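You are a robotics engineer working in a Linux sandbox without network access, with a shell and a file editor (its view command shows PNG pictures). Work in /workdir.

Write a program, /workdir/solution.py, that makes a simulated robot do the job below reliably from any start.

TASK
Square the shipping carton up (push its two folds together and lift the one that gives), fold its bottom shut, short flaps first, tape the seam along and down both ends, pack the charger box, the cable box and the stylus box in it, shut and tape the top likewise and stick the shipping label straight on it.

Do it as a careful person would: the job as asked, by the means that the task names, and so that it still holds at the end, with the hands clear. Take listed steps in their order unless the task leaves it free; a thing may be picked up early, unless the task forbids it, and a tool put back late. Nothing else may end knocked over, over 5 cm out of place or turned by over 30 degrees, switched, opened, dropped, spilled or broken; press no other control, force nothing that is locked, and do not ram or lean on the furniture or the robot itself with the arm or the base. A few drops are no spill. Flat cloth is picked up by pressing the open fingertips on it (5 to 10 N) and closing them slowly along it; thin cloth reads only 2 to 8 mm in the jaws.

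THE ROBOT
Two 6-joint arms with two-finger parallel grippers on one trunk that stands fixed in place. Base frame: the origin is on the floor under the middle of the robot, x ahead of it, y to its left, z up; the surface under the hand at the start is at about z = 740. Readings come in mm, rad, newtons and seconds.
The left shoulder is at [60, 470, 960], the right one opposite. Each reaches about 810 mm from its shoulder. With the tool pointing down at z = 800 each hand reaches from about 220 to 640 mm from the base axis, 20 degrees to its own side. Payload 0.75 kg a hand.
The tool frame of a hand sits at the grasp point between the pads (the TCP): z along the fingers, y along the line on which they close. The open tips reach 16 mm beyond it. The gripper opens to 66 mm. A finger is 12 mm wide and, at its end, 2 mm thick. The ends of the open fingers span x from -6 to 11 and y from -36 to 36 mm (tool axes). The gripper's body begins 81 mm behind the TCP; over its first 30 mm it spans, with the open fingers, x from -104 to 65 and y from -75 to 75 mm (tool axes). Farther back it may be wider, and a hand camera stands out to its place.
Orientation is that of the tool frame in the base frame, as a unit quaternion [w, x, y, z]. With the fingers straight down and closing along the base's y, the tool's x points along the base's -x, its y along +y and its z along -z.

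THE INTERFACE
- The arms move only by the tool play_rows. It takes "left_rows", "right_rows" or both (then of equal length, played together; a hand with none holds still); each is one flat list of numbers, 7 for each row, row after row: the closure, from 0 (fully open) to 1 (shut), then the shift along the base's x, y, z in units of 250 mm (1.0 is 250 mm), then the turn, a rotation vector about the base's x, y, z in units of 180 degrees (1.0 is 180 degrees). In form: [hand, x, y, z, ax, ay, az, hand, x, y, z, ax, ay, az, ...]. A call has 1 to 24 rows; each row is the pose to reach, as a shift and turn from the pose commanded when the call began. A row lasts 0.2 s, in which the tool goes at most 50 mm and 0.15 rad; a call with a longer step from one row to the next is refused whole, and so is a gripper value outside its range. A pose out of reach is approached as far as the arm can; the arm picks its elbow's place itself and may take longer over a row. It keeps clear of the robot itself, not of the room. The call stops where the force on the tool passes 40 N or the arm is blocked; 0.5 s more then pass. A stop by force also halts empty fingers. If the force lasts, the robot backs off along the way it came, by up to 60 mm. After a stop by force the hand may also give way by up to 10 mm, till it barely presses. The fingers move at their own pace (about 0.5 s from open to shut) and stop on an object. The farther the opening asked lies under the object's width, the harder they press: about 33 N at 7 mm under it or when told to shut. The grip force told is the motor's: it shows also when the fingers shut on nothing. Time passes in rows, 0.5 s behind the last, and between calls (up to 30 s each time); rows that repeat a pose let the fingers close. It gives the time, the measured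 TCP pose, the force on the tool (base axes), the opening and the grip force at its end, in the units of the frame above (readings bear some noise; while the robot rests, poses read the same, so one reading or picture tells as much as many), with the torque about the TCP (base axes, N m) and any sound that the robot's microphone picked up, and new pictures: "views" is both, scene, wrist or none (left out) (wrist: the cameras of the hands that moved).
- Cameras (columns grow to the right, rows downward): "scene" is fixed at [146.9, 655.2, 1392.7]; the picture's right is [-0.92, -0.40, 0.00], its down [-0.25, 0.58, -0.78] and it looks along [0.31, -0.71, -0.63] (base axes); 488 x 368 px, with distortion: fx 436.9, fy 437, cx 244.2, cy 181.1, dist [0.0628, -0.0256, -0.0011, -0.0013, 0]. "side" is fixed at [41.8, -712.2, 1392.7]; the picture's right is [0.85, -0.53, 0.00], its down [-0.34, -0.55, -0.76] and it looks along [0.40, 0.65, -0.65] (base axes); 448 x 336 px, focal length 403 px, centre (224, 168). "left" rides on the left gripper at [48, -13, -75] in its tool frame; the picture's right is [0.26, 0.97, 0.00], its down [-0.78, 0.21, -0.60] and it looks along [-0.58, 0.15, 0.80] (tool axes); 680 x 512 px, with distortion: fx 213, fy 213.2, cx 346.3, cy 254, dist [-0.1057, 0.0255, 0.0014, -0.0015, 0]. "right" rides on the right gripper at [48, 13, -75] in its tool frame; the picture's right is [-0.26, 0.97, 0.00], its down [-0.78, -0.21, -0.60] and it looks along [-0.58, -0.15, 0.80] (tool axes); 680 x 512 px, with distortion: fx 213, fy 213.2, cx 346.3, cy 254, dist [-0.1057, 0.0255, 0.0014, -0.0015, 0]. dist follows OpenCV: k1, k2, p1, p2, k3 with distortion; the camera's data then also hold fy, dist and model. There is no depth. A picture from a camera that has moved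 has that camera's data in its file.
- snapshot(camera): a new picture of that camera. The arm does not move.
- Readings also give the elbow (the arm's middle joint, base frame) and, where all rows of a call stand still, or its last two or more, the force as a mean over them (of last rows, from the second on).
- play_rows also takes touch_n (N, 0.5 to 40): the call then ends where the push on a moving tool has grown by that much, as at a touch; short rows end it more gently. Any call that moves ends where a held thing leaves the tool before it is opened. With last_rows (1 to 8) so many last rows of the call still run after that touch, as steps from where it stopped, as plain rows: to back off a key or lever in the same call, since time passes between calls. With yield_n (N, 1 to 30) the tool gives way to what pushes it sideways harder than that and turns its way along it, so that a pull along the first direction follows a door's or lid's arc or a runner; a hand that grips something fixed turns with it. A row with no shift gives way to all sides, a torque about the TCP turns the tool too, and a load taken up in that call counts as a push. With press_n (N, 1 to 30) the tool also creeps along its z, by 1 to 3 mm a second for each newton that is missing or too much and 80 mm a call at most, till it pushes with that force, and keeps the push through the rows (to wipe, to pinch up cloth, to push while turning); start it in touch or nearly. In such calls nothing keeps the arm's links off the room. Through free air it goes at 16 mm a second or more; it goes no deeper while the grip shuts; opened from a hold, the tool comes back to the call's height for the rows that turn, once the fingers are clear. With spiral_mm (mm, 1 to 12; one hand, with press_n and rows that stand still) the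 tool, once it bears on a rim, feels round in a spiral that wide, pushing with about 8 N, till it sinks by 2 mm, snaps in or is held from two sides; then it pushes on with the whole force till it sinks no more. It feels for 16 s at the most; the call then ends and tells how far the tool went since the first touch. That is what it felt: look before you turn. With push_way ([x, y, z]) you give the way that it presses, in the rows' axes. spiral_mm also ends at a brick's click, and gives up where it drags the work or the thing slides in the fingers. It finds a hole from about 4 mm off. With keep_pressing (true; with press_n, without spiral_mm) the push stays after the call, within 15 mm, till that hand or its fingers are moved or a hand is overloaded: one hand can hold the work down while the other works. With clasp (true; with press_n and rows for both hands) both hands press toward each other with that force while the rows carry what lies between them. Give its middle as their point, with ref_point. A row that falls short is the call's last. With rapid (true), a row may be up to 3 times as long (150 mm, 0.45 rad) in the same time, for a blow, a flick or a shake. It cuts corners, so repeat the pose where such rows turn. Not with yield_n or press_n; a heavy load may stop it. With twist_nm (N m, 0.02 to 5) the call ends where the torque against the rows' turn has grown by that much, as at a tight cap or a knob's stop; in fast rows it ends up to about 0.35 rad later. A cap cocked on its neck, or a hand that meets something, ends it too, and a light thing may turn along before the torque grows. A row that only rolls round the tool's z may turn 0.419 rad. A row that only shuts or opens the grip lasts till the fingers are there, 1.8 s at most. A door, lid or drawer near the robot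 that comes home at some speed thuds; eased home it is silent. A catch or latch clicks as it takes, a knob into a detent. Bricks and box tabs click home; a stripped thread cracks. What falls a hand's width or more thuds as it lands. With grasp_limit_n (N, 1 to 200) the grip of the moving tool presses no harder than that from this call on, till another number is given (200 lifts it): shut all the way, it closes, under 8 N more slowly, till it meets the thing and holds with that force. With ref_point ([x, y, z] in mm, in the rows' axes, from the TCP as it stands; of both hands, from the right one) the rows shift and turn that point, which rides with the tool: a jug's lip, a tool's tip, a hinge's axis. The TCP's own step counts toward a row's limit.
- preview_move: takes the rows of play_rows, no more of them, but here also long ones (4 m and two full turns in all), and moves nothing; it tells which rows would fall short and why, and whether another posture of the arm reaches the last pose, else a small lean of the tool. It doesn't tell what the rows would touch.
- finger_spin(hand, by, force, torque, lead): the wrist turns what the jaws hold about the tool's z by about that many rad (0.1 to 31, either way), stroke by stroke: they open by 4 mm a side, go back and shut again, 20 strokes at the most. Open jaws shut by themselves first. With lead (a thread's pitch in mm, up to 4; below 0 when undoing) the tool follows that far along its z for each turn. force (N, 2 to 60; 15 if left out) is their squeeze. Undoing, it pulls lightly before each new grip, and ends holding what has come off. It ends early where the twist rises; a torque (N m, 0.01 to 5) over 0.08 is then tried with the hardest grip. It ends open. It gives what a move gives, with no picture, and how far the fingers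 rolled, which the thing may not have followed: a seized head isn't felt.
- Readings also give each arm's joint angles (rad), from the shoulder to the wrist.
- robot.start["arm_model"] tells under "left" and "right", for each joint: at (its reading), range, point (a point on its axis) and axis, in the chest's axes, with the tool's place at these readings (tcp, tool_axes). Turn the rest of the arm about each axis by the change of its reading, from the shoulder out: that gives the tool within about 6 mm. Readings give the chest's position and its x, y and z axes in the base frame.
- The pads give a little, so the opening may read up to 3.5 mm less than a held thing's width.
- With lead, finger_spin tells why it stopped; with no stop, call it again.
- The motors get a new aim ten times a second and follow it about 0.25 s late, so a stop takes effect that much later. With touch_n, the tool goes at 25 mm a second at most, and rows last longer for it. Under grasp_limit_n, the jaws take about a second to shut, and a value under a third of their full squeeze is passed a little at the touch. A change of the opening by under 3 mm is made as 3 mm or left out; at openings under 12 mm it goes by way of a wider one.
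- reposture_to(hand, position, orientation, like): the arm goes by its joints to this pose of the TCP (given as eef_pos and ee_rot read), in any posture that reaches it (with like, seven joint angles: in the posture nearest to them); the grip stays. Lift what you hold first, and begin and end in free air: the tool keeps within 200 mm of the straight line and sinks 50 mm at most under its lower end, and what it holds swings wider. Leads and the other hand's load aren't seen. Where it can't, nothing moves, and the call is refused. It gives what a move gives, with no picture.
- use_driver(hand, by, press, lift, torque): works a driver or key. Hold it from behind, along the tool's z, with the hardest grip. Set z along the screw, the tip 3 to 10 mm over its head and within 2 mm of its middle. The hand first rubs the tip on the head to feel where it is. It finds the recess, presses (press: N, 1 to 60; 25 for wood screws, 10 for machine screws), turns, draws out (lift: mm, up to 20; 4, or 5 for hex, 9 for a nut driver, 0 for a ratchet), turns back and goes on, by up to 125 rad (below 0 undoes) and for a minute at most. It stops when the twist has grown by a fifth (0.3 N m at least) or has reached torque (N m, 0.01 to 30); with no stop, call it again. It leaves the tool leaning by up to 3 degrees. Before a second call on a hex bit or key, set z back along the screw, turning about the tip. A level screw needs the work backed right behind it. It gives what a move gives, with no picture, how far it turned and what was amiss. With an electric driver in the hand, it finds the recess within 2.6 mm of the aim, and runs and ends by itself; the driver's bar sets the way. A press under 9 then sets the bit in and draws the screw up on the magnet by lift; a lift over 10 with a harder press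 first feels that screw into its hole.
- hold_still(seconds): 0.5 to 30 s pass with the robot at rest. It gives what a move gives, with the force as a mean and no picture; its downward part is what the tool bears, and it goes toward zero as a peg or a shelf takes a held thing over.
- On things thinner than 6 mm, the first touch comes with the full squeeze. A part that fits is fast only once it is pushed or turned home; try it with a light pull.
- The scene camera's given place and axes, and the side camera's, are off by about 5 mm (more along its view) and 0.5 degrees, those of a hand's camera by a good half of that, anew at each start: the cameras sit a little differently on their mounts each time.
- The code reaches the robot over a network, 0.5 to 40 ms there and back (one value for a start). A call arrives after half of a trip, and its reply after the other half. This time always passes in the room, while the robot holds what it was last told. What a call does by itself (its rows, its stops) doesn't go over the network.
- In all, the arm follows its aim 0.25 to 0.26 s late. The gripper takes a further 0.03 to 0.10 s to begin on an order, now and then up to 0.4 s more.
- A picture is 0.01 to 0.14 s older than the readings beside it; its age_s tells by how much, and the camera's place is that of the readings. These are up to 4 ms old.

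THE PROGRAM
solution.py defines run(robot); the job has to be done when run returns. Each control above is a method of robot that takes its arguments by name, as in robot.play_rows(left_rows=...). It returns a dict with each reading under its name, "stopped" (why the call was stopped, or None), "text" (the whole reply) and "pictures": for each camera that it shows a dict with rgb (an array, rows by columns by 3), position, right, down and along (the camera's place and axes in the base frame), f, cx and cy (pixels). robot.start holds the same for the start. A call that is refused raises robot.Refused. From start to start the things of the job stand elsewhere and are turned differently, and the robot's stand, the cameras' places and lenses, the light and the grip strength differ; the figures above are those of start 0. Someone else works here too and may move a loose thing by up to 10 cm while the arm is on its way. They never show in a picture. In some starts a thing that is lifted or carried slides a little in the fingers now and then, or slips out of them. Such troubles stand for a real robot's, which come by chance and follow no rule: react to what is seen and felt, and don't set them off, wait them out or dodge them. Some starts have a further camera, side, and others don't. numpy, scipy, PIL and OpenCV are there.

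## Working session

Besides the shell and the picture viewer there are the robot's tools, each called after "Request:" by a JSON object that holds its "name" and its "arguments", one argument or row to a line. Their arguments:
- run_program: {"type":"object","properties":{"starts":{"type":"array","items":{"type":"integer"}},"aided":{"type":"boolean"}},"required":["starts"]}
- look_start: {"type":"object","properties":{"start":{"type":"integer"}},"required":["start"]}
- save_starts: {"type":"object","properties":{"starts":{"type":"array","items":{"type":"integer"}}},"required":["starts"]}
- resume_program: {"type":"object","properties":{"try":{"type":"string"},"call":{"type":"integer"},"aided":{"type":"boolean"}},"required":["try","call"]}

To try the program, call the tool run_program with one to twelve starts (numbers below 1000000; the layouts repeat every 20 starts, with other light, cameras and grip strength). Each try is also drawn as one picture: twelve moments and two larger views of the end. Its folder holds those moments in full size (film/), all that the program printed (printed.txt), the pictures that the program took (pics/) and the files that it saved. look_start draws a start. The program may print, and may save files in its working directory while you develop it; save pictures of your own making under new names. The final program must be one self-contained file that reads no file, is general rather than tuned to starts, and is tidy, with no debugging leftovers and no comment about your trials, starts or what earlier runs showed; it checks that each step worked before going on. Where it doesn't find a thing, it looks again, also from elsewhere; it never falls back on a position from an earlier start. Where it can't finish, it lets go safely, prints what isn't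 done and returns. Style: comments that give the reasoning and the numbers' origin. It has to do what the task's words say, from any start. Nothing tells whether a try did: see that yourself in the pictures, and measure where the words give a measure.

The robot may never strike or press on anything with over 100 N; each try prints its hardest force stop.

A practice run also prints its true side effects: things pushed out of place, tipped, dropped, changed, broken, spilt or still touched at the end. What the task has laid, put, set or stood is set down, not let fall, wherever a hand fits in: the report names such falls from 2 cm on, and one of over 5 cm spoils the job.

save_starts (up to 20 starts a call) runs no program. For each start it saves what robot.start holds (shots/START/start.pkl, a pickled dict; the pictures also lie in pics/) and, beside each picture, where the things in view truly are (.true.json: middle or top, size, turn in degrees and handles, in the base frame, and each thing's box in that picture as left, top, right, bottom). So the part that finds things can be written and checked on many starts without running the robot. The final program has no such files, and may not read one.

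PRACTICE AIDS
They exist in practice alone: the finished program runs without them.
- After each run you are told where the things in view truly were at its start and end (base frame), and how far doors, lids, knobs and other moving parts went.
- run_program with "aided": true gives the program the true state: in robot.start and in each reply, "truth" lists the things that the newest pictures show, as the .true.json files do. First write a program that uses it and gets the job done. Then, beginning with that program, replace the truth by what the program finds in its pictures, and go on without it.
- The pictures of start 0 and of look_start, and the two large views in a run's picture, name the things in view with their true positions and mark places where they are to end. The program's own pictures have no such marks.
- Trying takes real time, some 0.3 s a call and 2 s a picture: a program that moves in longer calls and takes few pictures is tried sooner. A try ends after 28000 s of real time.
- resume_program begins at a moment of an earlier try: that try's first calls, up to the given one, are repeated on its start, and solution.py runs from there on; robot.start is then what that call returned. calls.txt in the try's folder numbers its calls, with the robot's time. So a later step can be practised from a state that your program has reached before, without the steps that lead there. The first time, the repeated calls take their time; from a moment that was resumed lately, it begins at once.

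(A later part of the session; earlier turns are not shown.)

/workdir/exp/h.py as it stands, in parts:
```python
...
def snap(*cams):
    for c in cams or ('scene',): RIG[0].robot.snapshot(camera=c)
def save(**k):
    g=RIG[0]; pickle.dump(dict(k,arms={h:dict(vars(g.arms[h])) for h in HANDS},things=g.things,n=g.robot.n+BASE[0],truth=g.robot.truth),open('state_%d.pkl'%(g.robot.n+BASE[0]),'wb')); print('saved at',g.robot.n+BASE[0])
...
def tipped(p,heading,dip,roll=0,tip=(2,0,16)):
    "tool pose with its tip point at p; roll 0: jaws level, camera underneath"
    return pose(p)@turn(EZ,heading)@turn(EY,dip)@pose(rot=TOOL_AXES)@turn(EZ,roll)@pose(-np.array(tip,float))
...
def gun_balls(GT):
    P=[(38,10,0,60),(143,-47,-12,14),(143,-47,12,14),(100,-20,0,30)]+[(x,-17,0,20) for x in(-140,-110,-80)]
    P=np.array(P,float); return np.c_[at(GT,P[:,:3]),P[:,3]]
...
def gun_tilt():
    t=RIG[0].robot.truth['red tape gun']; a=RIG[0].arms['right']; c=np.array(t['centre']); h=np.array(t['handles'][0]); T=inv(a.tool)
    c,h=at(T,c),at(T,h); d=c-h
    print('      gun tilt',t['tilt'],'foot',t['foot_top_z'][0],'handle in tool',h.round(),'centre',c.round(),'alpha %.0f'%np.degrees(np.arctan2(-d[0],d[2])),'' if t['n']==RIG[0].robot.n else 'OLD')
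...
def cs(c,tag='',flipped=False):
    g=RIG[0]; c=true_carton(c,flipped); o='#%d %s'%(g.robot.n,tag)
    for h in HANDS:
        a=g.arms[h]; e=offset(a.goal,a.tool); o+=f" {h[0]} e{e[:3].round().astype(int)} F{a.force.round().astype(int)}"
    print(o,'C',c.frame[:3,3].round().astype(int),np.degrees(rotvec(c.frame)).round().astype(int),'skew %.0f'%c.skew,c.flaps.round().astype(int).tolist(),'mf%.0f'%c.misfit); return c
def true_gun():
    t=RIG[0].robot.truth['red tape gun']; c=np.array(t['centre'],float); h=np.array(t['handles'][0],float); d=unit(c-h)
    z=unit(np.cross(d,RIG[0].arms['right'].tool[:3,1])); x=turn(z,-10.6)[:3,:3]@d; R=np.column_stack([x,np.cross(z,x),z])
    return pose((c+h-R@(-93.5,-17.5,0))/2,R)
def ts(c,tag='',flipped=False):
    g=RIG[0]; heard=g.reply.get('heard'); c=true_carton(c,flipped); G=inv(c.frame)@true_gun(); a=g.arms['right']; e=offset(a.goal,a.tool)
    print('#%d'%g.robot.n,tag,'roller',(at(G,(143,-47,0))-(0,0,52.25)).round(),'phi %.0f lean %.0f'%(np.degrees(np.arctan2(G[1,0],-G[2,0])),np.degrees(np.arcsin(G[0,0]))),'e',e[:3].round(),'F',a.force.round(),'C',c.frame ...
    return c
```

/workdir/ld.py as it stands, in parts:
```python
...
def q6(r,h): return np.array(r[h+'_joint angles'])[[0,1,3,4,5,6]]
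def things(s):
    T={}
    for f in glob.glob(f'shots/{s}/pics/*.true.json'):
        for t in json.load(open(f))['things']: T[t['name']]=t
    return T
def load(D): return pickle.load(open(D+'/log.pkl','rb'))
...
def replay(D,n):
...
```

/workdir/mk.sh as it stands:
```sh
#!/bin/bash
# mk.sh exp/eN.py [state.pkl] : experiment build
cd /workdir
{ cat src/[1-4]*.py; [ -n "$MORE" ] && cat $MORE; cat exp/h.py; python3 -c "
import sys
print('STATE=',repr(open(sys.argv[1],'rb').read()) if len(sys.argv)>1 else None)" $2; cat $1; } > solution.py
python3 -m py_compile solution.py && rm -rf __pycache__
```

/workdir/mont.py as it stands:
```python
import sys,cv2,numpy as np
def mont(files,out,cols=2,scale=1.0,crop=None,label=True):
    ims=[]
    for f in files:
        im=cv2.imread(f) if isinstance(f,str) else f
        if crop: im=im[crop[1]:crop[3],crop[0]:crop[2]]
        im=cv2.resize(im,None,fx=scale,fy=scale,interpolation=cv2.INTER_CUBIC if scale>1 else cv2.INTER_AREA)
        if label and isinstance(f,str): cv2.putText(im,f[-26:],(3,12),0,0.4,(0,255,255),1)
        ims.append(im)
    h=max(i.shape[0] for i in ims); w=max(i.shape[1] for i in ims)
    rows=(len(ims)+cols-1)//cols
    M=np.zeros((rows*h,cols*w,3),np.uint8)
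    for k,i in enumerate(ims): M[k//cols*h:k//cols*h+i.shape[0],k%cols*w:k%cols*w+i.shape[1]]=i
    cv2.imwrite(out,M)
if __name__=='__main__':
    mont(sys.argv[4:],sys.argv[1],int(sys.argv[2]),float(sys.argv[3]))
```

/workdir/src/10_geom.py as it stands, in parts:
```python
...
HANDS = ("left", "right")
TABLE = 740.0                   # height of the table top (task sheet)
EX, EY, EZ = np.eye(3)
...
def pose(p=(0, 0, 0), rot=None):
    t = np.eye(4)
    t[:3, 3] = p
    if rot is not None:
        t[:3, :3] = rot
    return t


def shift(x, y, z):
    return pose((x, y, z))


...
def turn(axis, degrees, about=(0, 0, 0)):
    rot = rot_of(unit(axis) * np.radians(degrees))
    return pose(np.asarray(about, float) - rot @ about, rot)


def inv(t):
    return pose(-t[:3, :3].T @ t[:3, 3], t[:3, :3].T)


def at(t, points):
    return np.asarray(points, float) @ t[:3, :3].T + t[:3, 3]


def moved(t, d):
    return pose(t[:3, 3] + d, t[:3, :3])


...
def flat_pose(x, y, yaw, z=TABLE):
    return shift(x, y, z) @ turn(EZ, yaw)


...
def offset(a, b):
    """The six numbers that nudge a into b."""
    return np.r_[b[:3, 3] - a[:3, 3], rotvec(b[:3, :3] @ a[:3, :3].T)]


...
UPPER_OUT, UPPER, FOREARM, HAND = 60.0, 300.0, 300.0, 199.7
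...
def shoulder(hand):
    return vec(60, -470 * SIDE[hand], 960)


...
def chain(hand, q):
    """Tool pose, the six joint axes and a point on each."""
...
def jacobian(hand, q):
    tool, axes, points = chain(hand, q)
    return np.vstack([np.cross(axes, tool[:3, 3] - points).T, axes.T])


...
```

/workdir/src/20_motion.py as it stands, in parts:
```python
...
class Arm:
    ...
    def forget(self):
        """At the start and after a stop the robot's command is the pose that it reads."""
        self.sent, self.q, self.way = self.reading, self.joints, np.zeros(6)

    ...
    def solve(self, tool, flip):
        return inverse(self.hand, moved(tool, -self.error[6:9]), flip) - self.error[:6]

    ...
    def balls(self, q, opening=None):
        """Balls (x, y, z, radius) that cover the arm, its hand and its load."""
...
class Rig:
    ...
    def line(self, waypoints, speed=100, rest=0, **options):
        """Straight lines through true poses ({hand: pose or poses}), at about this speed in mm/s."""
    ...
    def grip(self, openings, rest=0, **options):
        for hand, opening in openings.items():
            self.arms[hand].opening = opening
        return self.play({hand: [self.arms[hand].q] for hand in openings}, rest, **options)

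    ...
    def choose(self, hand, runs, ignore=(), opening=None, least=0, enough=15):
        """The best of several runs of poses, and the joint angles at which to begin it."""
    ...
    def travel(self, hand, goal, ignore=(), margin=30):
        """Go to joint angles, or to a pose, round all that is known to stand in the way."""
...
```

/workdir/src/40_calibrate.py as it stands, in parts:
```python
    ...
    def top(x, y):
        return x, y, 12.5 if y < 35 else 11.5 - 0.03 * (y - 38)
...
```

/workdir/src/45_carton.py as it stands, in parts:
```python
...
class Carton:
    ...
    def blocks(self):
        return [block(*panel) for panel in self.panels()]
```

View /workdir/v/a.png

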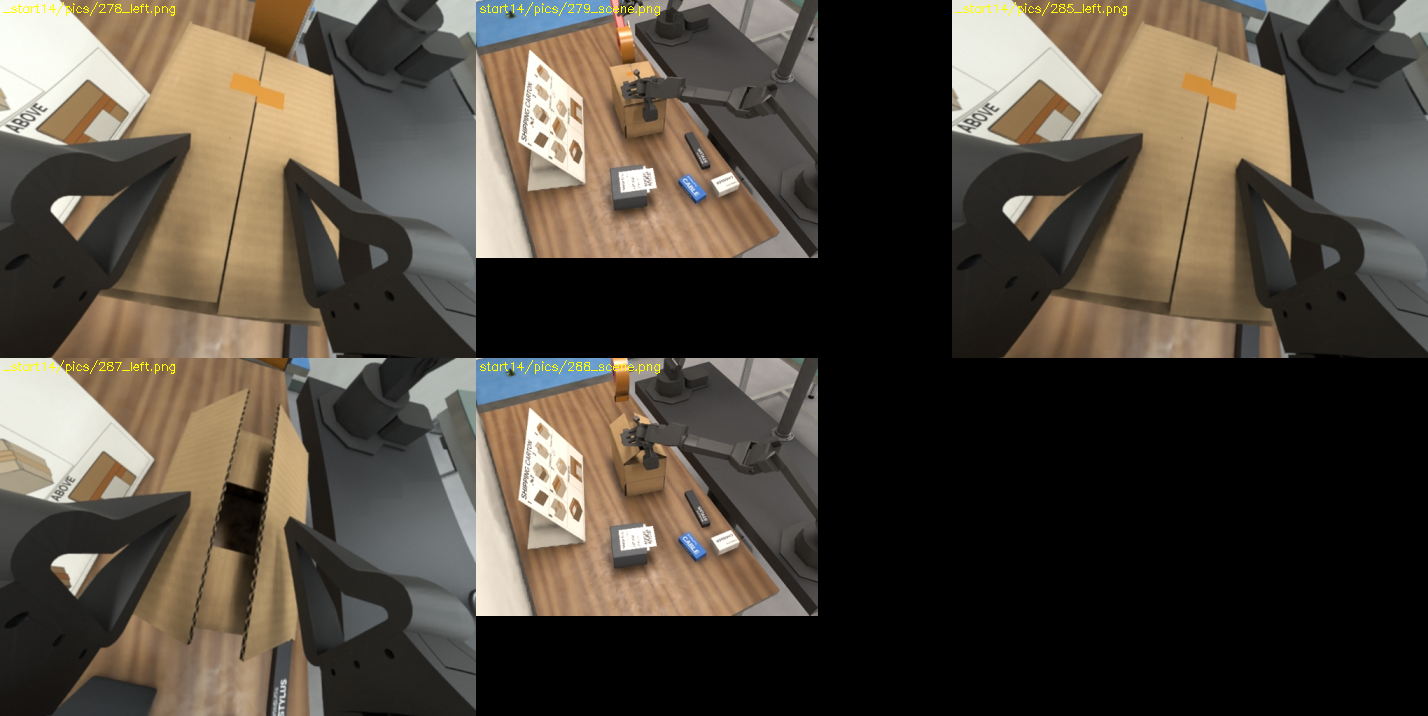

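View /workdir/runs/038_start14/film.png

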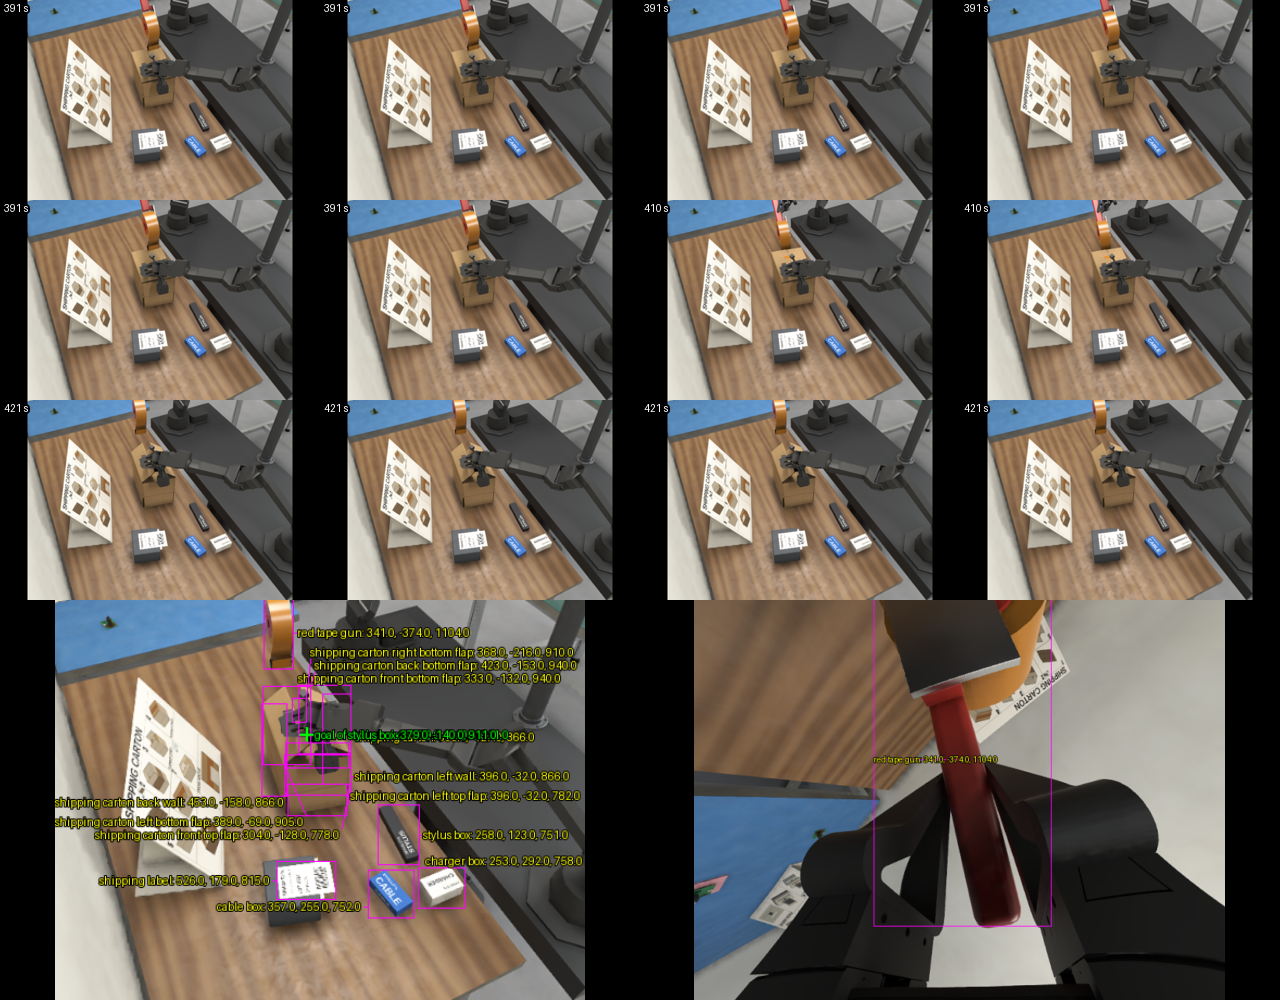

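```bash
cd /workdir
cat > /tmp/t.py <<'EOF'
import sys; sys.path.insert(0,'/workdir')
from ld import *
g=replay('runs/035_start14',10)
for a in g.arms.values(): a.forget(); a.error[:]=0
L,R=g.arms['left'],g.arms['right']
def gunb(GT):
    P=[(38+30*np.cos(t),10+30*np.sin(t),0,31) for t in np.arange(0,6.28,1.047)]+[(143,-47,-15,14),(143,-47,15,14),(115,-35,0,30)]+[(x,-17,0,20) for x in(-140,-110,-80,-50)]
    P=np.array(P,float); return np.c_[at(GT,P[:,:3]),P[:,3]]
def wr(h,T): return np.linalg.norm(T[:3,3]-HAND*T[:3,2]-shoulder(h))
def ev(x,cx,top,roll,show=False):
    cy,psi,al,phi0,hy,hd,dip=x
    C=flat_pose(cx,cy,psi,TABLE+top)
    GT=shift(2,0,12)@turn(EY,-al)@pose(rot=np.column_stack([EZ,EY,-EX]))@shift(73,17.5,0); R.load=gunb(GT); R.opening=23
    def U(y,z,phi): return C@shift(0,y,z)@turn(EX,phi)@pose(rot=np.column_stack([-EZ,EY,EX]))@shift(-143,47,0)@inv(GT)
    H=C@tipped((0,hy,0),-90+hd,dip,roll,(4,0,16)); ql=L.solve(H,False); bl=L.balls(ql,66)
    P=[U(135,-55,phi0),U(124,8,phi0),U(95,12,phi0+10)]
    gaps=[]
    for T in P:
        br=R.balls(R.solve(T,False)); gaps.append((np.linalg.norm(br[:,None,:3]-bl[:,:3],axis=2)-br[:,3:]-bl[:,3]).min())
    m=[590-wr('left',H),590-max(wr('right',T) for T in P),min(gaps),33*np.cos(np.radians(hd))-5]
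    if show: print(cx,top,roll,np.round(x),np.round(m),ql)
    return -min(m)
for cx in(340,400):
  for top in(179,104.5):
    for roll in(0,180):
        r=optimize.differential_evolution(ev,[(-300,-50),(-30,40),(-60,-20),(-5,-4.9),(-90,60),(0,70),(38,55)],args=(cx,top,roll),maxiter=25,popsize=8,seed=0,polish=False)
        ev(r.x,cx,top,roll,True)
EOF
time python3 /tmp/t.py
```

```text
340 179 0 [-163.   18.  -33.   -5.  -37.   30.   39.] [-0.  6. -0. 24.] [ 1.3  1.   0.7 -0.6  0.8  0.8]
340 179 180 [-170.   -1.  -58.   -5.   -3.   60.   41.] [ 6. 14. -2. 11.] [ 1.3  0.9  0.7 -0.7  0.9 -2. ]
340 104.5 0 [-157.   -4.  -51.   -5.  -36.   53.   40.] [11. 16. 12. 15.] [ 1.3  1.   0.8 -0.7  0.7  1. ]
340 104.5 180 [-145.    2.  -49.   -5.  -28.   60.   38.] [13. 19. 13. 12.] [ 1.3  1.   0.8 -0.9  0.8 -1.8]
400 179 0 [-115.   12.  -60.   -5.   -5.   65.   38.] [3. 3. 4. 9.] [ 1.3  1.   0.7 -0.9  1.1  1.3]
400 179 180 [-108.   13.  -58.   -5.  -19.   62.   40.] [-0. -0.  0. 11.] [ 1.3  1.   0.7 -0.8  1.1 -1.9]
400 104.5 0 [-136.    4.  -54.   -5.  -10.   63.   42.] [ 2. 12.  5. 10.] [ 1.2  1.1  0.7 -0.8  0.9  1.2]
400 104.5 180 [-117.   11.  -50.   -5.  -11.   63.   40.] [11. 12.  6. 10.] [ 1.3  1.   0.8 -0.9  0.9 -1.8]
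real	0m12.537s
user	0m12.525s
sys	0m0.079s
```

```bash
cd /workdir
cat > /tmp/t.py <<'EOF'
import sys; sys.path.insert(0,'/workdir')
from ld import *
X=[];Y=[];Z=[]
for f in sorted(glob.glob('runs/0[12345]*/state_*.pkl')):
    S=pickle.load(open(f,'rb')); D=os.path.dirname(f)
    try: L=load(D)
    except Exception: continue
    for h in HANDS:
        A=S['arms'][h]
        m=[d for d in L if h+'_force' in d and np.allclose(d[h+'_force'],A['force']) and np.allclose(q6(d,h),A['joints'])]
        if not m: continue
        d=m[0]; q=A['joints']; J=jacobian(h,q); tau=J.T@np.r_[np.array(d[h+'_force'])/1000,d[h+'_torque']]
        dq=np.linalg.solve(J,offset(A['reading'],A['sent']))
        tool,axes,points=chain(h,q); mid=np.tile((points[3]+tool[:3,3])/2,(6,1)); mid[1]=0.35*points[2]+0.4*points[3]+0.25*tool[:3,3]
        lever=(np.cross(mid-points,-EZ)*axes).sum(1)
        X.append(dq);Y.append(tau);Z.append(lever)
X,Y,Z=map(np.array,(X,Y,Z)); print(len(X))
for j in range(6):
    A=np.c_[X[:,j],Z[:,j]]; k,*_=np.linalg.lstsq(A,-Y[:,j],rcond=None); print(j,'%.1f %.1f'%(k[0],k[1]/k[0]*1e6),'rms %.2f of %.2f'%(np.std(A@k+Y[:,j]),np.std(Y[:,j])))
EOF
python3 /tmp/t.py
```

```text
50
0 93.7 0.0 rms 1.26 of 1.66
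1 67.7 39.8 rms 2.53 of 3.60
2 14.7 86.9 rms 2.87 of 2.92
3 21.5 185.6 rms 0.75 of 0.92
4 -4.3 506.9 rms 1.37 of 1.38
5 2.0 -2409925824576872448.0 rms 0.16 of 0.18
```

```bash
cd /workdir && cat >> /tmp/t.py <<'EOF'
for i in np.argsort(-np.abs(Y).sum(1))[:40:3]: print((X[i]*1000).round(),Y[i].round(2),Z[i].round())
EOF
python3 /tmp/t.py | tail -14
```

```text
[ 57.  29. -10.  35. -12.   9.] [-7.9 -6.4  2.1 -2.7  2.2 -0.2] [  0. 317. 285. -44.   3.   0.]
[  1.  36.  -2. -24.  10.   3.] [-0.3 -8.8 -5.4  1.6 -0.7  0.1] [  0. 478. 344. -56.  24.  -0.]
[   6.   47.   32.  -41.   -4. -117.] [-3.3 -1.5 -4.4  3.1  0.7  0.8] [  0.  72. 245. -71. -56.  -0.]
[ 20. -35.  -6.  27.   7.  -3.] [-3.5  2.5  1.7 -2.  -1.4 -0.2] [  0. 290. 220. -36. -19.   0.]
[  7. -39.  -5. -27. -10.  37.] [-0.3  5.1  3.6 -0.2  1.1  0.1] [  0. 442. 368. -10.  68.   0.]
[-11. -27.   3.  -1.  -6.  -6.] [ 1.3 -0.6 -4.7 -0.1 -2.5  0. ] [  0. 261. 320.  27.  27.  -0.]
[-12. -58.  36.  50. -11. -61.] [ 0.8  3.9  3.  -0.6  0.6  0.1] [  0. 398. 355. -52.  37.  -0.]
[ 12.   7. -16.  17.   3.  -5.] [-0.7 -0.3  3.7 -1.6  1.8 -0.1] [  0. 311. 272. -54. -19.  -0.]
[  6.   5. -19.  -4.   0.  10.] [-0.5  0.1  3.7 -0.8  1.9 -0.1] [  0. 307. 179. -19.  -9.   0.]
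[  3. -32.   4.  -4.  -2.   8.] [ 0.3  3.4  1.9  0.2 -0.1  0.1] [  0. 413. 317.  -2.  17.   0.]
[ 13.  40. -39. -35.  48.  46.] [-0.4 -3.3 -1.3 -0.1  0.4  0.1] [  0. 511. 354.  22. -11.  -0.]
[ -3. -39. -11.  -2.   5.  -6.] [ 0.1  2.4  1.  -0.5 -1.1  0.1] [  0. 367. 241. -34. -54.  -0.]
[ -1. -37.  -5.  -2.  -0.  -0.] [ 0.1  2.5  0.6 -0.2 -1.1  0.1] [  0. 277. 264. -57. -21.   0.]
[  0. -16.  11.   3.   5. -20.] [-0.4  1.2 -0.6  0.2  0.9  0.1] [  0. 271. 201. -38.  37.  -0.]
```

```bash
cd /workdir && cat > exp/e26.py <<'EOF'
def main(g,S):
    a=g.arms['right']; c=Carton(None); vars(c).update(S['c']); snap('scene'); GT=inv(a.tool)@true_gun()
    def U(y,z,phi): return c.frame@shift(0,y,52.25+z)@turn(EX,phi)@pose(rot=np.column_stack([-EZ,EY,EX]))@shift(-143,47,0)@inv(GT)
    def go(y,z,phi,speed=40): g.line({'right':U(y,z,phi)},speed=speed); ts(c,(y,z,phi))
    go(-40,-6,30); go(-110,-6,30); go(-125,0,50); go(-138,0,72); go(-135,-12,72); go(-116,-12,72); go(-116,-55,72); snap('left')
    for phi in(65,58,50): go(-116,-55,phi,60)
    go(-170,-55,50); go(-200,40,30)
    g.line({'left':moved(g.arms['left'].goal,(0,0,70))}); snap('left','scene'); c=cs(c,'free')
    def H(y,z): return c.frame@tipped((0,y,z),-90,20,0,(4,0,16))
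    g.line({'left':[H(150,120),H(150,-30)]}); g.line({'left':H(113-75,-30)},speed=50); g.line({'left':[H(100,-30),H(100,120)]}); snap('scene'); c=cs(c,'pushed')
    g.things['carton']=c.blocks(); save(c=vars(c),F=S['F'])
EOF
./mk.sh exp/e26.py runs/035_start14/state_208.pkl
```

```text
(no output)
```

Request:
{"name": "resume_program", "arguments": {
  "try": "035_start14",
  "call": 208,
  "aided": true
}}

```text
start 14: the program ran to its end; ended at 433 s after 22 calls; force stops 0; side effects: ship gun is still touched; picture: runs/039_start14/film.png
truly, at the start (base frame, mm): shipping carton middle [424.0, -91.0, 742.0], turned -92.0 degrees; charger box middle [356.0, 84.0, 758.0], turned 37.0 degrees; shipping carton inside top [380.0, -89.0, 818.0], turned -92.0 degrees; cable box middle [357.0, 255.0, 752.0], turned 98.0 degrees; stylus box middle [258.0, 123.0, 751.0], turned -97.0 degrees; shipping label middle [526.0, 179.0, 815.0], turned -107.0 degrees; shipping carton left bottom flap middle [341.0, -53.0, 748.0], turned to 0.0 degrees (shut 90.0, open 0.0); shipping carton front bottom flap middle [335.0, -88.0, 742.0], turned to 0.0 degrees (shut 90.0, open 0.0); shipping carton left wall middle [426.0, -56.0, 748.0], turned to 2.0 degrees (shut 90.0, open 0.0); label feeder middle [551.0, 172.0, 777.0], turned -107.0 degrees; shipping carton back bottom flap middle [330.0, -238.0, 751.0], turned to 0.0 degrees (shut 90.0, open 0.0); shipping carton back wall middle [419.0, -241.0, 751.0], turned to 178.0 degrees (shut 90.0, open 0.0); shipping carton left top flap middle [510.0, -59.0, 748.0], turned to 0.0 degrees (shut 90.0, open 0.0); shipping carton front top flap middle [513.0, -94.0, 742.0], turned to 0.0 degrees (shut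 90.0, open 0.0); shipping carton back top flap middle [508.0, -244.0, 751.0], turned to 0.0 degrees (shut 90.0, open 0.0); leaflet middle [704.0, -155.0, 873.0], turned -108.0 degrees
truly, at the end (base frame, mm): shipping carton middle [288.0, -207.0, 866.0], turned -98.0 degrees; charger box middle [253.0, 292.0, 758.0], turned -1.0 degrees; shipping carton inside top [364.0, -217.0, 911.0], turned -98.0 degrees; cable box middle [357.0, 255.0, 752.0], turned 98.0 degrees; stylus box middle [258.0, 123.0, 751.0], turned -97.0 degrees; shipping label middle [526.0, 179.0, 815.0], turned -107.0 degrees; red tape gun middle [342.0, -378.0, 1102.0], turned 77.0 degrees; shipping carton left bottom flap middle [373.0, -146.0, 905.0], turned to 102.9 degrees (shut 90.0, open 0.0); shipping carton left wall middle [379.0, -109.0, 866.0], turned to 87.6 degrees (shut 90.0, open 0.0); shipping carton front bottom flap middle [326.0, -212.0, 917.0], turned to 90.6 degrees (shut 90.0, open 0.0); shipping carton back bottom flap middle [402.0, -228.0, 917.0], turned to 90.4 degrees (shut 90.0, open 0.0); shipping carton left top flap middle [379.0, -109.0, 782.0], turned to -0.0 degrees (shut 90.0, open 0.0); shipping carton back wall middle [440.0, -234.0, 866.0], turned to 92.4 degrees (shut 90.0, open 0.0); shipping carton right bottom flap middle [355.0, -294.0, 910.0], turned to 94.7 degrees (shut 90.0, open 0.0); shipping carton back top flap middle [440.0, -234.0, 778.0], turned to 0.0 degrees (shut 90.0, open 0.0); shipping carton front top flap middle [289.0, -207.0, 778.0], turned to 1.1 degrees (shut 90.0, open 0.0)
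truly, parts that move: shipping carton left bottom flap turns from 90 (shut) to 0 (open) degrees: 0 at the start, 0 to 102.9 on the way, 102.9 at the end; shipping carton front bottom flap turns from 90 (shut) to 0 (open) degrees: 0 at the start, 0 to 90.6 on the way, 90.6 at the end; shipping carton left wall turns from 90 (shut) to 0 (open) degrees: 2 at the start, 2 to 87.6 on the way, 87.6 at the end; shipping carton back bottom flap turns from 90 (shut) to 0 (open) degrees: 0 at the start, 0 to 90.4 on the way, 90.4 at the end; shipping carton back wall turns from 90 (shut) to 0 (open) degrees: 178 at the start, 92.4 to 178 on the way, 92.4 at the end; shipping carton left top flap turns from 90 (shut) to 0 (open) degrees: 0 at the start, 0 to 0 on the way, -0 at the end; shipping carton front top flap turns from 90 (shut) to 0 (open) degrees: 0 at the start, 0 to 1.1 on the way, 1.1 at the end; shipping carton back top flap turns from 90 (shut) to 0 (open) degrees: 0 at the start, -0.1 to 0 on the way, 0 at the end
```

```bash
cd /workdir && ./o | cut -c1-170; ./pv 4 2 0.6
```

```text
runs/039_start14
  #2 heard: rip
#2 (-40, -6, 30) roller [  1. -34.  12.] phi 33 lean 1 e [-3. -6. 13.] F [6. 4. 9.] C [ 378. -143.  866.] -9 [ 90. 103.  91.  95.] rip
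  #3 heard: rip, rip
#3 (-110, -6, 30) roller [  1. -94.  13.] phi 35 lean 1 e [-4. -2. 10.] F [5. 6. 8.] C [ 378. -143.  866.] -9 [ 90. 103.  91.  95.] rip, rip
#4 (-125, 0, 50) roller [  -2. -125.   -0.] phi 50 lean 1 e [-6.  2. -1.] F [0. 5. 1.] C [ 378. -143.  866.] -9 [ 90. 103.  91.  95.] 
#5 (-138, 0, 72) roller [  -6. -128.   10.] phi 73 lean 1 e [-6. 10.  6.] F [2. 1. 2.] C [ 378. -143.  866.] -9 [ 90. 103.  91.  95.] 
#6 (-135, -12, 72) roller [  -5. -126.   -1.] phi 73 lean 1 e [-7. 10.  6.] F [-3. -2.  3.] C [ 378. -143.  866.] -9 [ 90. 103.  91.  95.] 
  #7 heard: rip
#7 (-116, -12, 72) roller [  -0. -123.  -28.] phi 66 lean 2 e [-6.  5.  5.] F [  4. -17.  -7.] C [ 378. -143.  866.] -9 [ 90. 103.  91.  95.] rip
#8 (-116, -55, 72) roller [   2. -123.  -66.] phi 66 lean 3 e [-5.  6. 10.] F [-1. -7.  4.] C [ 379. -142.  866.] -9 [ 90. 103.  91.  95.] 
#10 (-116, -55, 65) roller [  -6. -124.  -69.] phi 60 lean 1 e [-8.  7.  4.] F [  0.  -5. -15.] C [ 379. -142.  866.] -9 [ 90. 103.  91.  95.] 
#11 (-116, -55, 58) roller [  -4. -128.  -70.] phi 53 lean 2 e [-8.  4.  1.] F [  1.  -5. -13.] C [ 379. -142.  866.] -9 [ 90. 103.  91.  95.] 
#12 (-116, -55, 50) roller [  -2. -134.  -69.] phi 45 lean 2 e [-8.  0. -1.] F [  4.  -3. -11.] C [ 379. -142.  866.] -9 [ 90. 103.  91.  95.] 
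#13 (-170, -55, 50) roller [  -3. -180.  -67.] phi 46 lean 2 e [-7.  6.  1.] F [-6.  9. -9.] C [ 379. -142.  866.] -9 [ 90. 103.  91.  95.] 
  #14 heard: snap
#14 (-200, 40, 30) roller [   2. -221.   33.] phi 25 lean 1 e [-2. -1. -0.] F [ -5.  -1. -14.] C [ 379. -142.  866.] -9 [ 90. 103.  91.  95.] snap
#17 free l e[ 1  0 -3] F[-1  2 -7] r e[-2 -1  0] F[ -5  -1 -13] C [ 379 -142  866] [ 0  0 -9] skew -2 [[90, 103, 91, 95], [0, 0, 2, 0]] mf1
#22 pushed l e[-1  0  0] F[-1  0 -7] r e[-2 -1  2] F[-2 -1 -5] C [ 364 -220  866] [ 0  0 -8] skew -2 [[90, 103, 91, 95], [0, 0, 1, 0]] mf1
saved at 230
```

View /workdir/v/a.png

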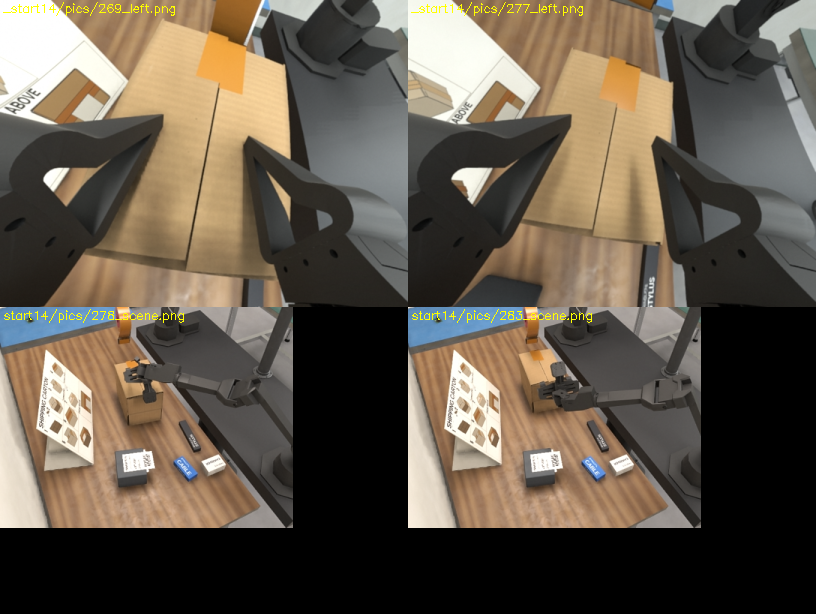

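```bash
cd /workdir
cat > exp/e27.py <<'EOF'
def main(g,S):
    a=g.arms['right']; c=Carton(None); vars(c).update(S['c']); snap('scene'); GT=inv(a.tool)@true_gun()
    def U(y,z,phi): return c.frame@shift(0,y,52.25+z)@turn(EX,phi)@pose(rot=np.column_stack([-EZ,EY,EX]))@shift(-143,47,0)@inv(GT)
    def go(y,z,phi,speed=40): g.line({'right':U(y,z,phi)},speed=speed); ts(c,(y,z,phi))
    go(-220,-60,20,100); snap('right'); go(-200,60,0,100)
    T=a.goal; g.line({'right':[turn(T[:3,1],-t,T[:3,3])@T for t in(42,12)]}); GT=inv(a.tool)@true_gun(); gun_tilt(); a.load=gun_balls(GT)
    g.grip({'left':0}); g.travel('left',moved(g.arms['left'].goal,(-30,200,-30)))
    go(0,40,0,100); go(160,30,0,100); GT=inv(a.tool)@true_gun(); go(160,-55,0,100)
    runs=[[moved(T,(0,0,50)),T] for hd in(-40,-50) for d in(35,45) for r in(0,90,-90,180) for T in[c.frame@tipped((-60,75,52.25),hd,d,r,(4,0,16))]]
    R,q=g.choose('left',runs,ignore=['carton'],least=-5); g.travel('left',q,margin=10); g.line({'left':moved(R[1],(0,0,-25))}); cs(c,'hold'); save(c=vars(c),F=S['F'])
    for y in(125,110,95,80): 
        go(y,-55,0)
        if g.reply.get('heard'): break
    y-=8; go(y,-55,0); go(y,-30,0); go(y,-10,0); snap('left','scene'); go(130,5,0); go(130,22,0); go(105,22,10); go(105,-4,20); go(20,-4,20); snap('left','scene'); save(c=vars(c),F=S['F'])
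    for phi in(0,-20,-30,-40,-50): go(0,0,phi,60)
    snap('left'); go(-30,10,-50); snap('left'); go(-50,40,-50); snap('left')
EOF
./mk.sh exp/e27.py runs/039_start14/state_230.pkl
```

```text
(no output)
```

Request:
{"name": "resume_program", "arguments": {
  "try": "039_start14",
  "call": 230,
  "aided": true
}}

```text
start 14: the program ran to its end; ended at 491 s after 39 calls; force stops 0; side effects: ship carton front bottom is still touched; ship gun is still touched; picture: runs/040_start14/film.png
truly, at the start (base frame, mm): shipping carton middle [424.0, -91.0, 742.0], turned -92.0 degrees; charger box middle [356.0, 84.0, 758.0], turned 37.0 degrees; shipping carton inside top [380.0, -89.0, 818.0], turned -92.0 degrees; cable box middle [357.0, 255.0, 752.0], turned 98.0 degrees; stylus box middle [258.0, 123.0, 751.0], turned -97.0 degrees; shipping label middle [526.0, 179.0, 815.0], turned -107.0 degrees; shipping carton left bottom flap middle [341.0, -53.0, 748.0], turned to 0.0 degrees (shut 90.0, open 0.0); shipping carton front bottom flap middle [335.0, -88.0, 742.0], turned to 0.0 degrees (shut 90.0, open 0.0); shipping carton left wall middle [426.0, -56.0, 748.0], turned to 2.0 degrees (shut 90.0, open 0.0); label feeder middle [551.0, 172.0, 777.0], turned -107.0 degrees; shipping carton back bottom flap middle [330.0, -238.0, 751.0], turned to 0.0 degrees (shut 90.0, open 0.0); shipping carton back wall middle [419.0, -241.0, 751.0], turned to 178.0 degrees (shut 90.0, open 0.0); shipping carton left top flap middle [510.0, -59.0, 748.0], turned to 0.0 degrees (shut 90.0, open 0.0); shipping carton front top flap middle [513.0, -94.0, 742.0], turned to 0.0 degrees (shut 90.0, open 0.0); shipping carton back top flap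 middle [508.0, -244.0, 751.0], turned to 0.0 degrees (shut 90.0, open 0.0); leaflet middle [704.0, -155.0, 873.0], turned -108.0 degrees
truly, at the end (base frame, mm): shipping carton middle [288.0, -207.0, 866.0], turned -98.0 degrees; charger box middle [253.0, 292.0, 758.0], turned -1.0 degrees; shipping carton inside top [364.0, -217.0, 911.0], turned -98.0 degrees; cable box middle [357.0, 255.0, 752.0], turned 98.0 degrees; stylus box middle [258.0, 123.0, 751.0], turned -97.0 degrees; shipping label middle [526.0, 179.0, 815.0], turned -107.0 degrees; shipping carton left bottom flap middle [372.0, -146.0, 905.0], turned to 102.9 degrees (shut 90.0, open 0.0); shipping carton front bottom flap middle [326.0, -212.0, 917.0], turned to 90.6 degrees (shut 90.0, open 0.0); red tape gun middle [378.0, -130.0, 1018.0], turned -97.0 degrees; shipping carton left wall middle [379.0, -110.0, 866.0], turned to 87.6 degrees (shut 90.0, open 0.0); shipping carton back bottom flap middle [401.0, -229.0, 917.0], turned to 90.4 degrees (shut 90.0, open 0.0); shipping carton left top flap middle [379.0, -110.0, 782.0], turned to -0.0 degrees (shut 90.0, open 0.0); shipping carton front top flap middle [289.0, -207.0, 778.0], turned to 1.3 degrees (shut 90.0, open 0.0); shipping carton right bottom flap middle [355.0, -294.0, 910.0], turned to 94.7 degrees (shut 90.0, open 0.0); shipping carton back wall middle [439.0, -234.0, 866.0], turned to 92.4 degrees (shut 90.0, open 0.0); shipping carton right wall middle [349.0, -331.0, 866.0], turned to 87.6 degrees (shut 90.0, open 0.0)
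truly, parts that move: shipping carton left bottom flap turns from 90 (shut) to 0 (open) degrees: 0 at the start, 0 to 102.9 on the way, 102.9 at the end; shipping carton front bottom flap turns from 90 (shut) to 0 (open) degrees: 0 at the start, 0 to 90.6 on the way, 90.6 at the end; shipping carton left wall turns from 90 (shut) to 0 (open) degrees: 2 at the start, 2 to 87.6 on the way, 87.6 at the end; shipping carton back bottom flap turns from 90 (shut) to 0 (open) degrees: 0 at the start, 0 to 90.4 on the way, 90.4 at the end; shipping carton back wall turns from 90 (shut) to 0 (open) degrees: 178 at the start, 92.4 to 178 on the way, 92.4 at the end; shipping carton left top flap turns from 90 (shut) to 0 (open) degrees: 0 at the start, 0 to 0 on the way, -0 at the end; shipping carton front top flap turns from 90 (shut) to 0 (open) degrees: 0 at the start, 0 to 1.3 on the way, 1.3 at the end; shipping carton back top flap turns from 90 (shut) to 0 (open) degrees: 0 at the start, -0.1 to 0 on the way, 0 at the end
```

```bash
cd /workdir && ./o | grep -v '^  #.*heard' | cut -c1-170; ./pv 8 4 0.6
```

```text
runs/040_start14
#2 (-220, -60, 20) roller [  -6. -213.  -57.] phi 21 lean 0 e [-5.  3.  2.] F [-0.  4.  1.] C [ 364. -220.  866.] -8 [ 90. 103.  91.  95.] 
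#4 (-200, 60, 0) roller [   5. -189.   58.] phi 3 lean 2 e [-4. -2.  1.] F [ -4.  -5. -15.] C [ 364. -220.  866.] -8 [ 90. 103.  91.  95.] 
      gun tilt 96 foot 964.0 handle in tool [-8. -1.  4.] centre [73. 17. 49.] alpha -61 
#8 (0, 40, 0) roller [ 2. -5. 47.] phi 0 lean -0 e [ 1. -8.  8.] F [ -2. -12. -12.] C [ 364. -220.  866.] -8 [ 90. 103.  91.  95.] 
#9 (160, 30, 0) roller [  8. 158.  42.] phi 1 lean 1 e [ 2. -5. 12.] F [ -6. -23. -17.] C [ 364. -220.  866.] -8 [ 90. 103.  91.  95.] 
#10 (160, -55, 0) roller [  2. 156. -46.] phi -0 lean -1 e [ 2. -4.  9.] F [ 5. 22. -0.] C [ 364. -220.  866.] -8 [ 90. 103.  91.  95.] 
   choose left 16 16 gap 20 [ 1.3  0.6  1.3 -0.8  0.5 -2.1]
#13 hold l e[ 1 -3 28] F[ 2 -7 15] r e[ 3 -5 10] F[ 3 13 -3] C [ 364 -220  866] [ 0  0 -8] skew -2 [[90, 103, 91, 95], [0, 0, 1, 0]] mf1
saved at 243
#14 (125, -55, 0) roller [ -0. 129. -50.] phi 1 lean -0 e [ 0. -3.  6.] F [ 4. 21.  0.] C [ 364. -220.  866.] -8 [ 90. 103.  91.  95.] 
#15 (110, -55, 0) roller [ -2. 131. -51.] phi 6 lean -0 e [-2. -3.  7.] F [ 6. 22. -1.] C [ 364. -220.  866.] -8 [ 90. 103.  91.  95.] 
#16 (95, -55, 0) roller [  1. 129. -51.] phi 9 lean 1 e [-1. -2.  7.] F [ 6. 20. -1.] C [ 364. -220.  866.] -8 [ 90. 103.  91.  95.] 
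#17 (80, -55, 0) roller [ -1. 129. -52.] phi 13 lean 0 e [-2. -2.  7.] F [ 6. 21. -1.] C [ 364. -220.  866.] -8 [ 90. 103.  91.  95.] rip
#18 (72, -55, 0) roller [ -3. 130. -50.] phi 15 lean -0 e [-2. -2.  8.] F [ 5. 21. -1.] C [ 364. -220.  866.] -8 [ 90. 103.  91.  95.] 
#19 (72, -30, 0) roller [ -2. 129. -27.] phi 14 lean -0 e [-1. -2.  5.] F [  1.   5. -11.] C [ 364. -220.  866.] -8 [ 90. 103.  91.  95.] rip
#20 (72, -10, 0) roller [ -3. 129.  -8.] phi 14 lean -0 e [-1. -2.  4.] F [  1.   5. -12.] C [ 364. -220.  866.] -8 [ 90. 103.  91.  95.] rip
#23 (130, 5, 0) roller [  1. 126.   9.] phi 0 lean -0 e [ 1. -7.  8.] F [ -5. -17. -13.] C [ 364. -220.  866.] -8 [ 90. 103.  91.  95.] 
#24 (130, 22, 0) roller [  3. 130.  26.] phi 1 lean 1 e [ 1. -5. 10.] F [ -5. -18. -13.] C [ 364. -220.  866.] -8 [ 90. 103.  91.  95.] 
#25 (105, 22, 10) roller [ -1. 103.  21.] phi 10 lean -0 e [ 0. -4.  4.] F [ 5. 16.  2.] C [ 364. -220.  866.] -8 [ 90. 103.  91.  95.] 
#26 (105, -4, 20) roller [  1. 107.  11.] phi 22 lean 0 e [-1. -9. 17.] F [ 2. 12.  8.] C [ 364. -220.  866.] -8 [ 90. 103.  91.  95.] rip
#27 (20, -4, 20) roller [-2. 35. 12.] phi 25 lean 0 e [-3. -8. 14.] F [ 3. 10.  8.] C [ 364. -220.  866.] -8 [ 90. 103.  91.  95.] rip, rip
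saved at 259
#30 (0, 0, 0) roller [-1. -0. 10.] phi 2 lean 0 e [ -2. -10.  15.] F [-1. -9. -1.] C [ 364. -220.  866.] -8 [ 90. 103.  91.  95.] rip
#31 (0, 0, -20) roller [ 4. -9. 10.] phi -20 lean 1 e [ 0. -8. 13.] F [ -4. -15.  -7.] C [ 364. -220.  866.] -8 [ 90. 103.  91.  95.] 
#32 (0, 0, -30) roller [ 2. -7. 10.] phi -30 lean 0 e [ 0. -6. 14.] F [ -5. -18.  -8.] C [ 364. -220.  866.] -8 [ 90. 103.  91.  95.] 
#33 (0, 0, -40) roller [-0. -4.  9.] phi -39 lean -0 e [ 1. -4. 16.] F [ -5. -22. -11.] C [ 364. -220.  866.] -8 [ 90. 103.  91.  95.] 
#34 (0, 0, -50) roller [ 4. -2. 24.] phi -48 lean 1 e [ 1. -3. 32.] F [ -6. -21.   2.] C [ 364. -220.  866.] -8 [ 90. 103.  91.  95.] 
#36 (-30, 10, -50) roller [  3. -18.  15.] phi -43 lean 1 e [ 0. -1. 29.] F [ 6. 26.  8.] C [ 364. -220.  866.] -8 [ 90. 103.  91.  95.] 
#38 (-50, 40, -50) roller [  5. -44.  34.] phi -46 lean 1 e [ 2. -1.  9.] F [ 7. 24. -3.] C [ 364. -220.  866.] -8 [ 90. 103.  91.  95.] 
```

View /workdir/v/a.png

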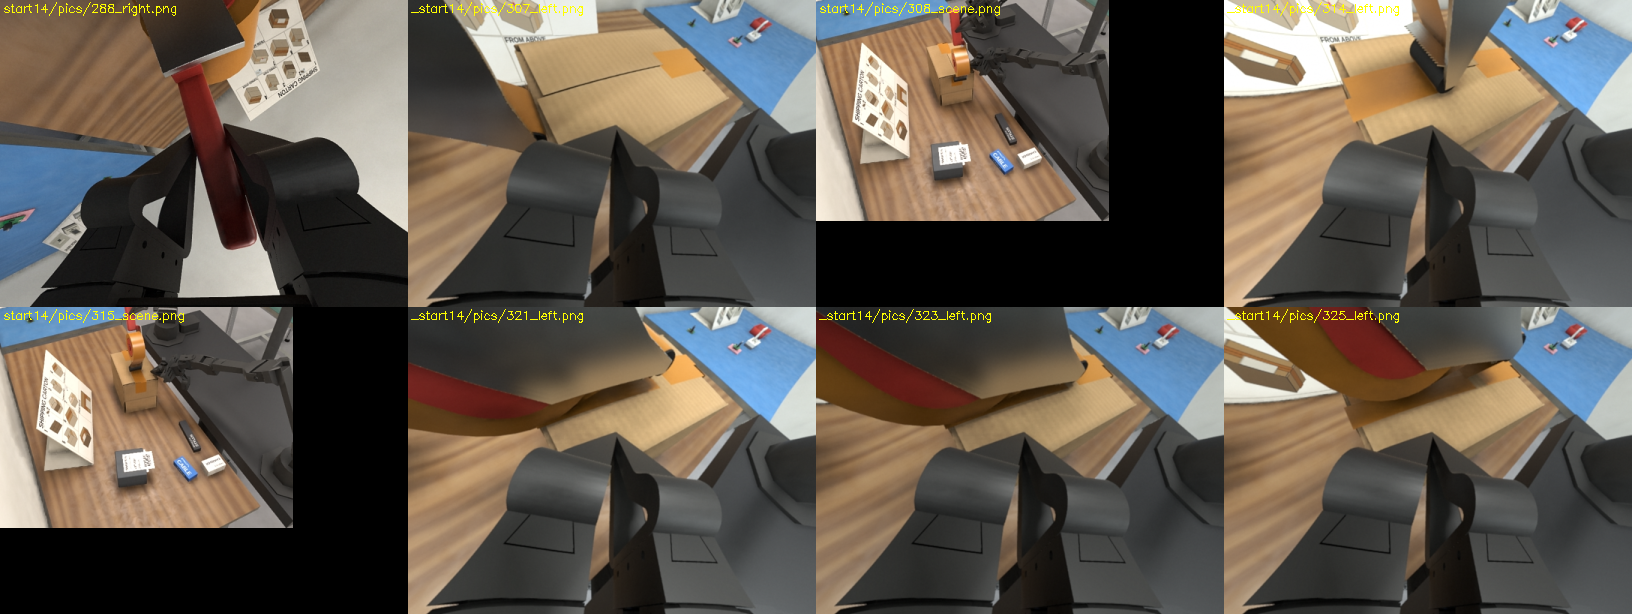

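```bash
cd /workdir
cat > exp/e28.py <<'EOF'
def main(g,S):
    a=g.arms['right']; c=Carton(None); vars(c).update(S['c']); snap('scene'); GT=inv(a.tool)@true_gun()@turn(EZ,0); 
    def U(y,z,phi,p=(143,-47,0)): return c.frame@shift(0,y,52.25+z)@turn(EX,phi)@pose(rot=np.column_stack([-EZ,EY,EX]))@pose(-np.array(p))@inv(GT)
    def go(y,z,phi,speed=40,**k): g.line({'right':U(y,z,phi,**k)},speed=speed); ts(c,(y,z,phi))
    go(30,25,20); GT=inv(a.tool)@true_gun(); go(30,-6,20)
    go(-115,-6,30); go(-128,5,50); go(-138,-3,72); go(-116,-5,72); go(-116,-45,72); save(c=vars(c),F=S['F'])
    for phi in(55,45,35,25,15,5): go(-103,-30,phi,60,p=(132,-22,0))
    go(-103,-60,5,p=(132,-22,0)); go(-150,-60,5,p=(132,-22,0)); go(-200,-60,5); go(-260,-60,5)
EOF
./mk.sh exp/e28.py runs/040_start14/state_259.pkl
```

```text
(no output)
```

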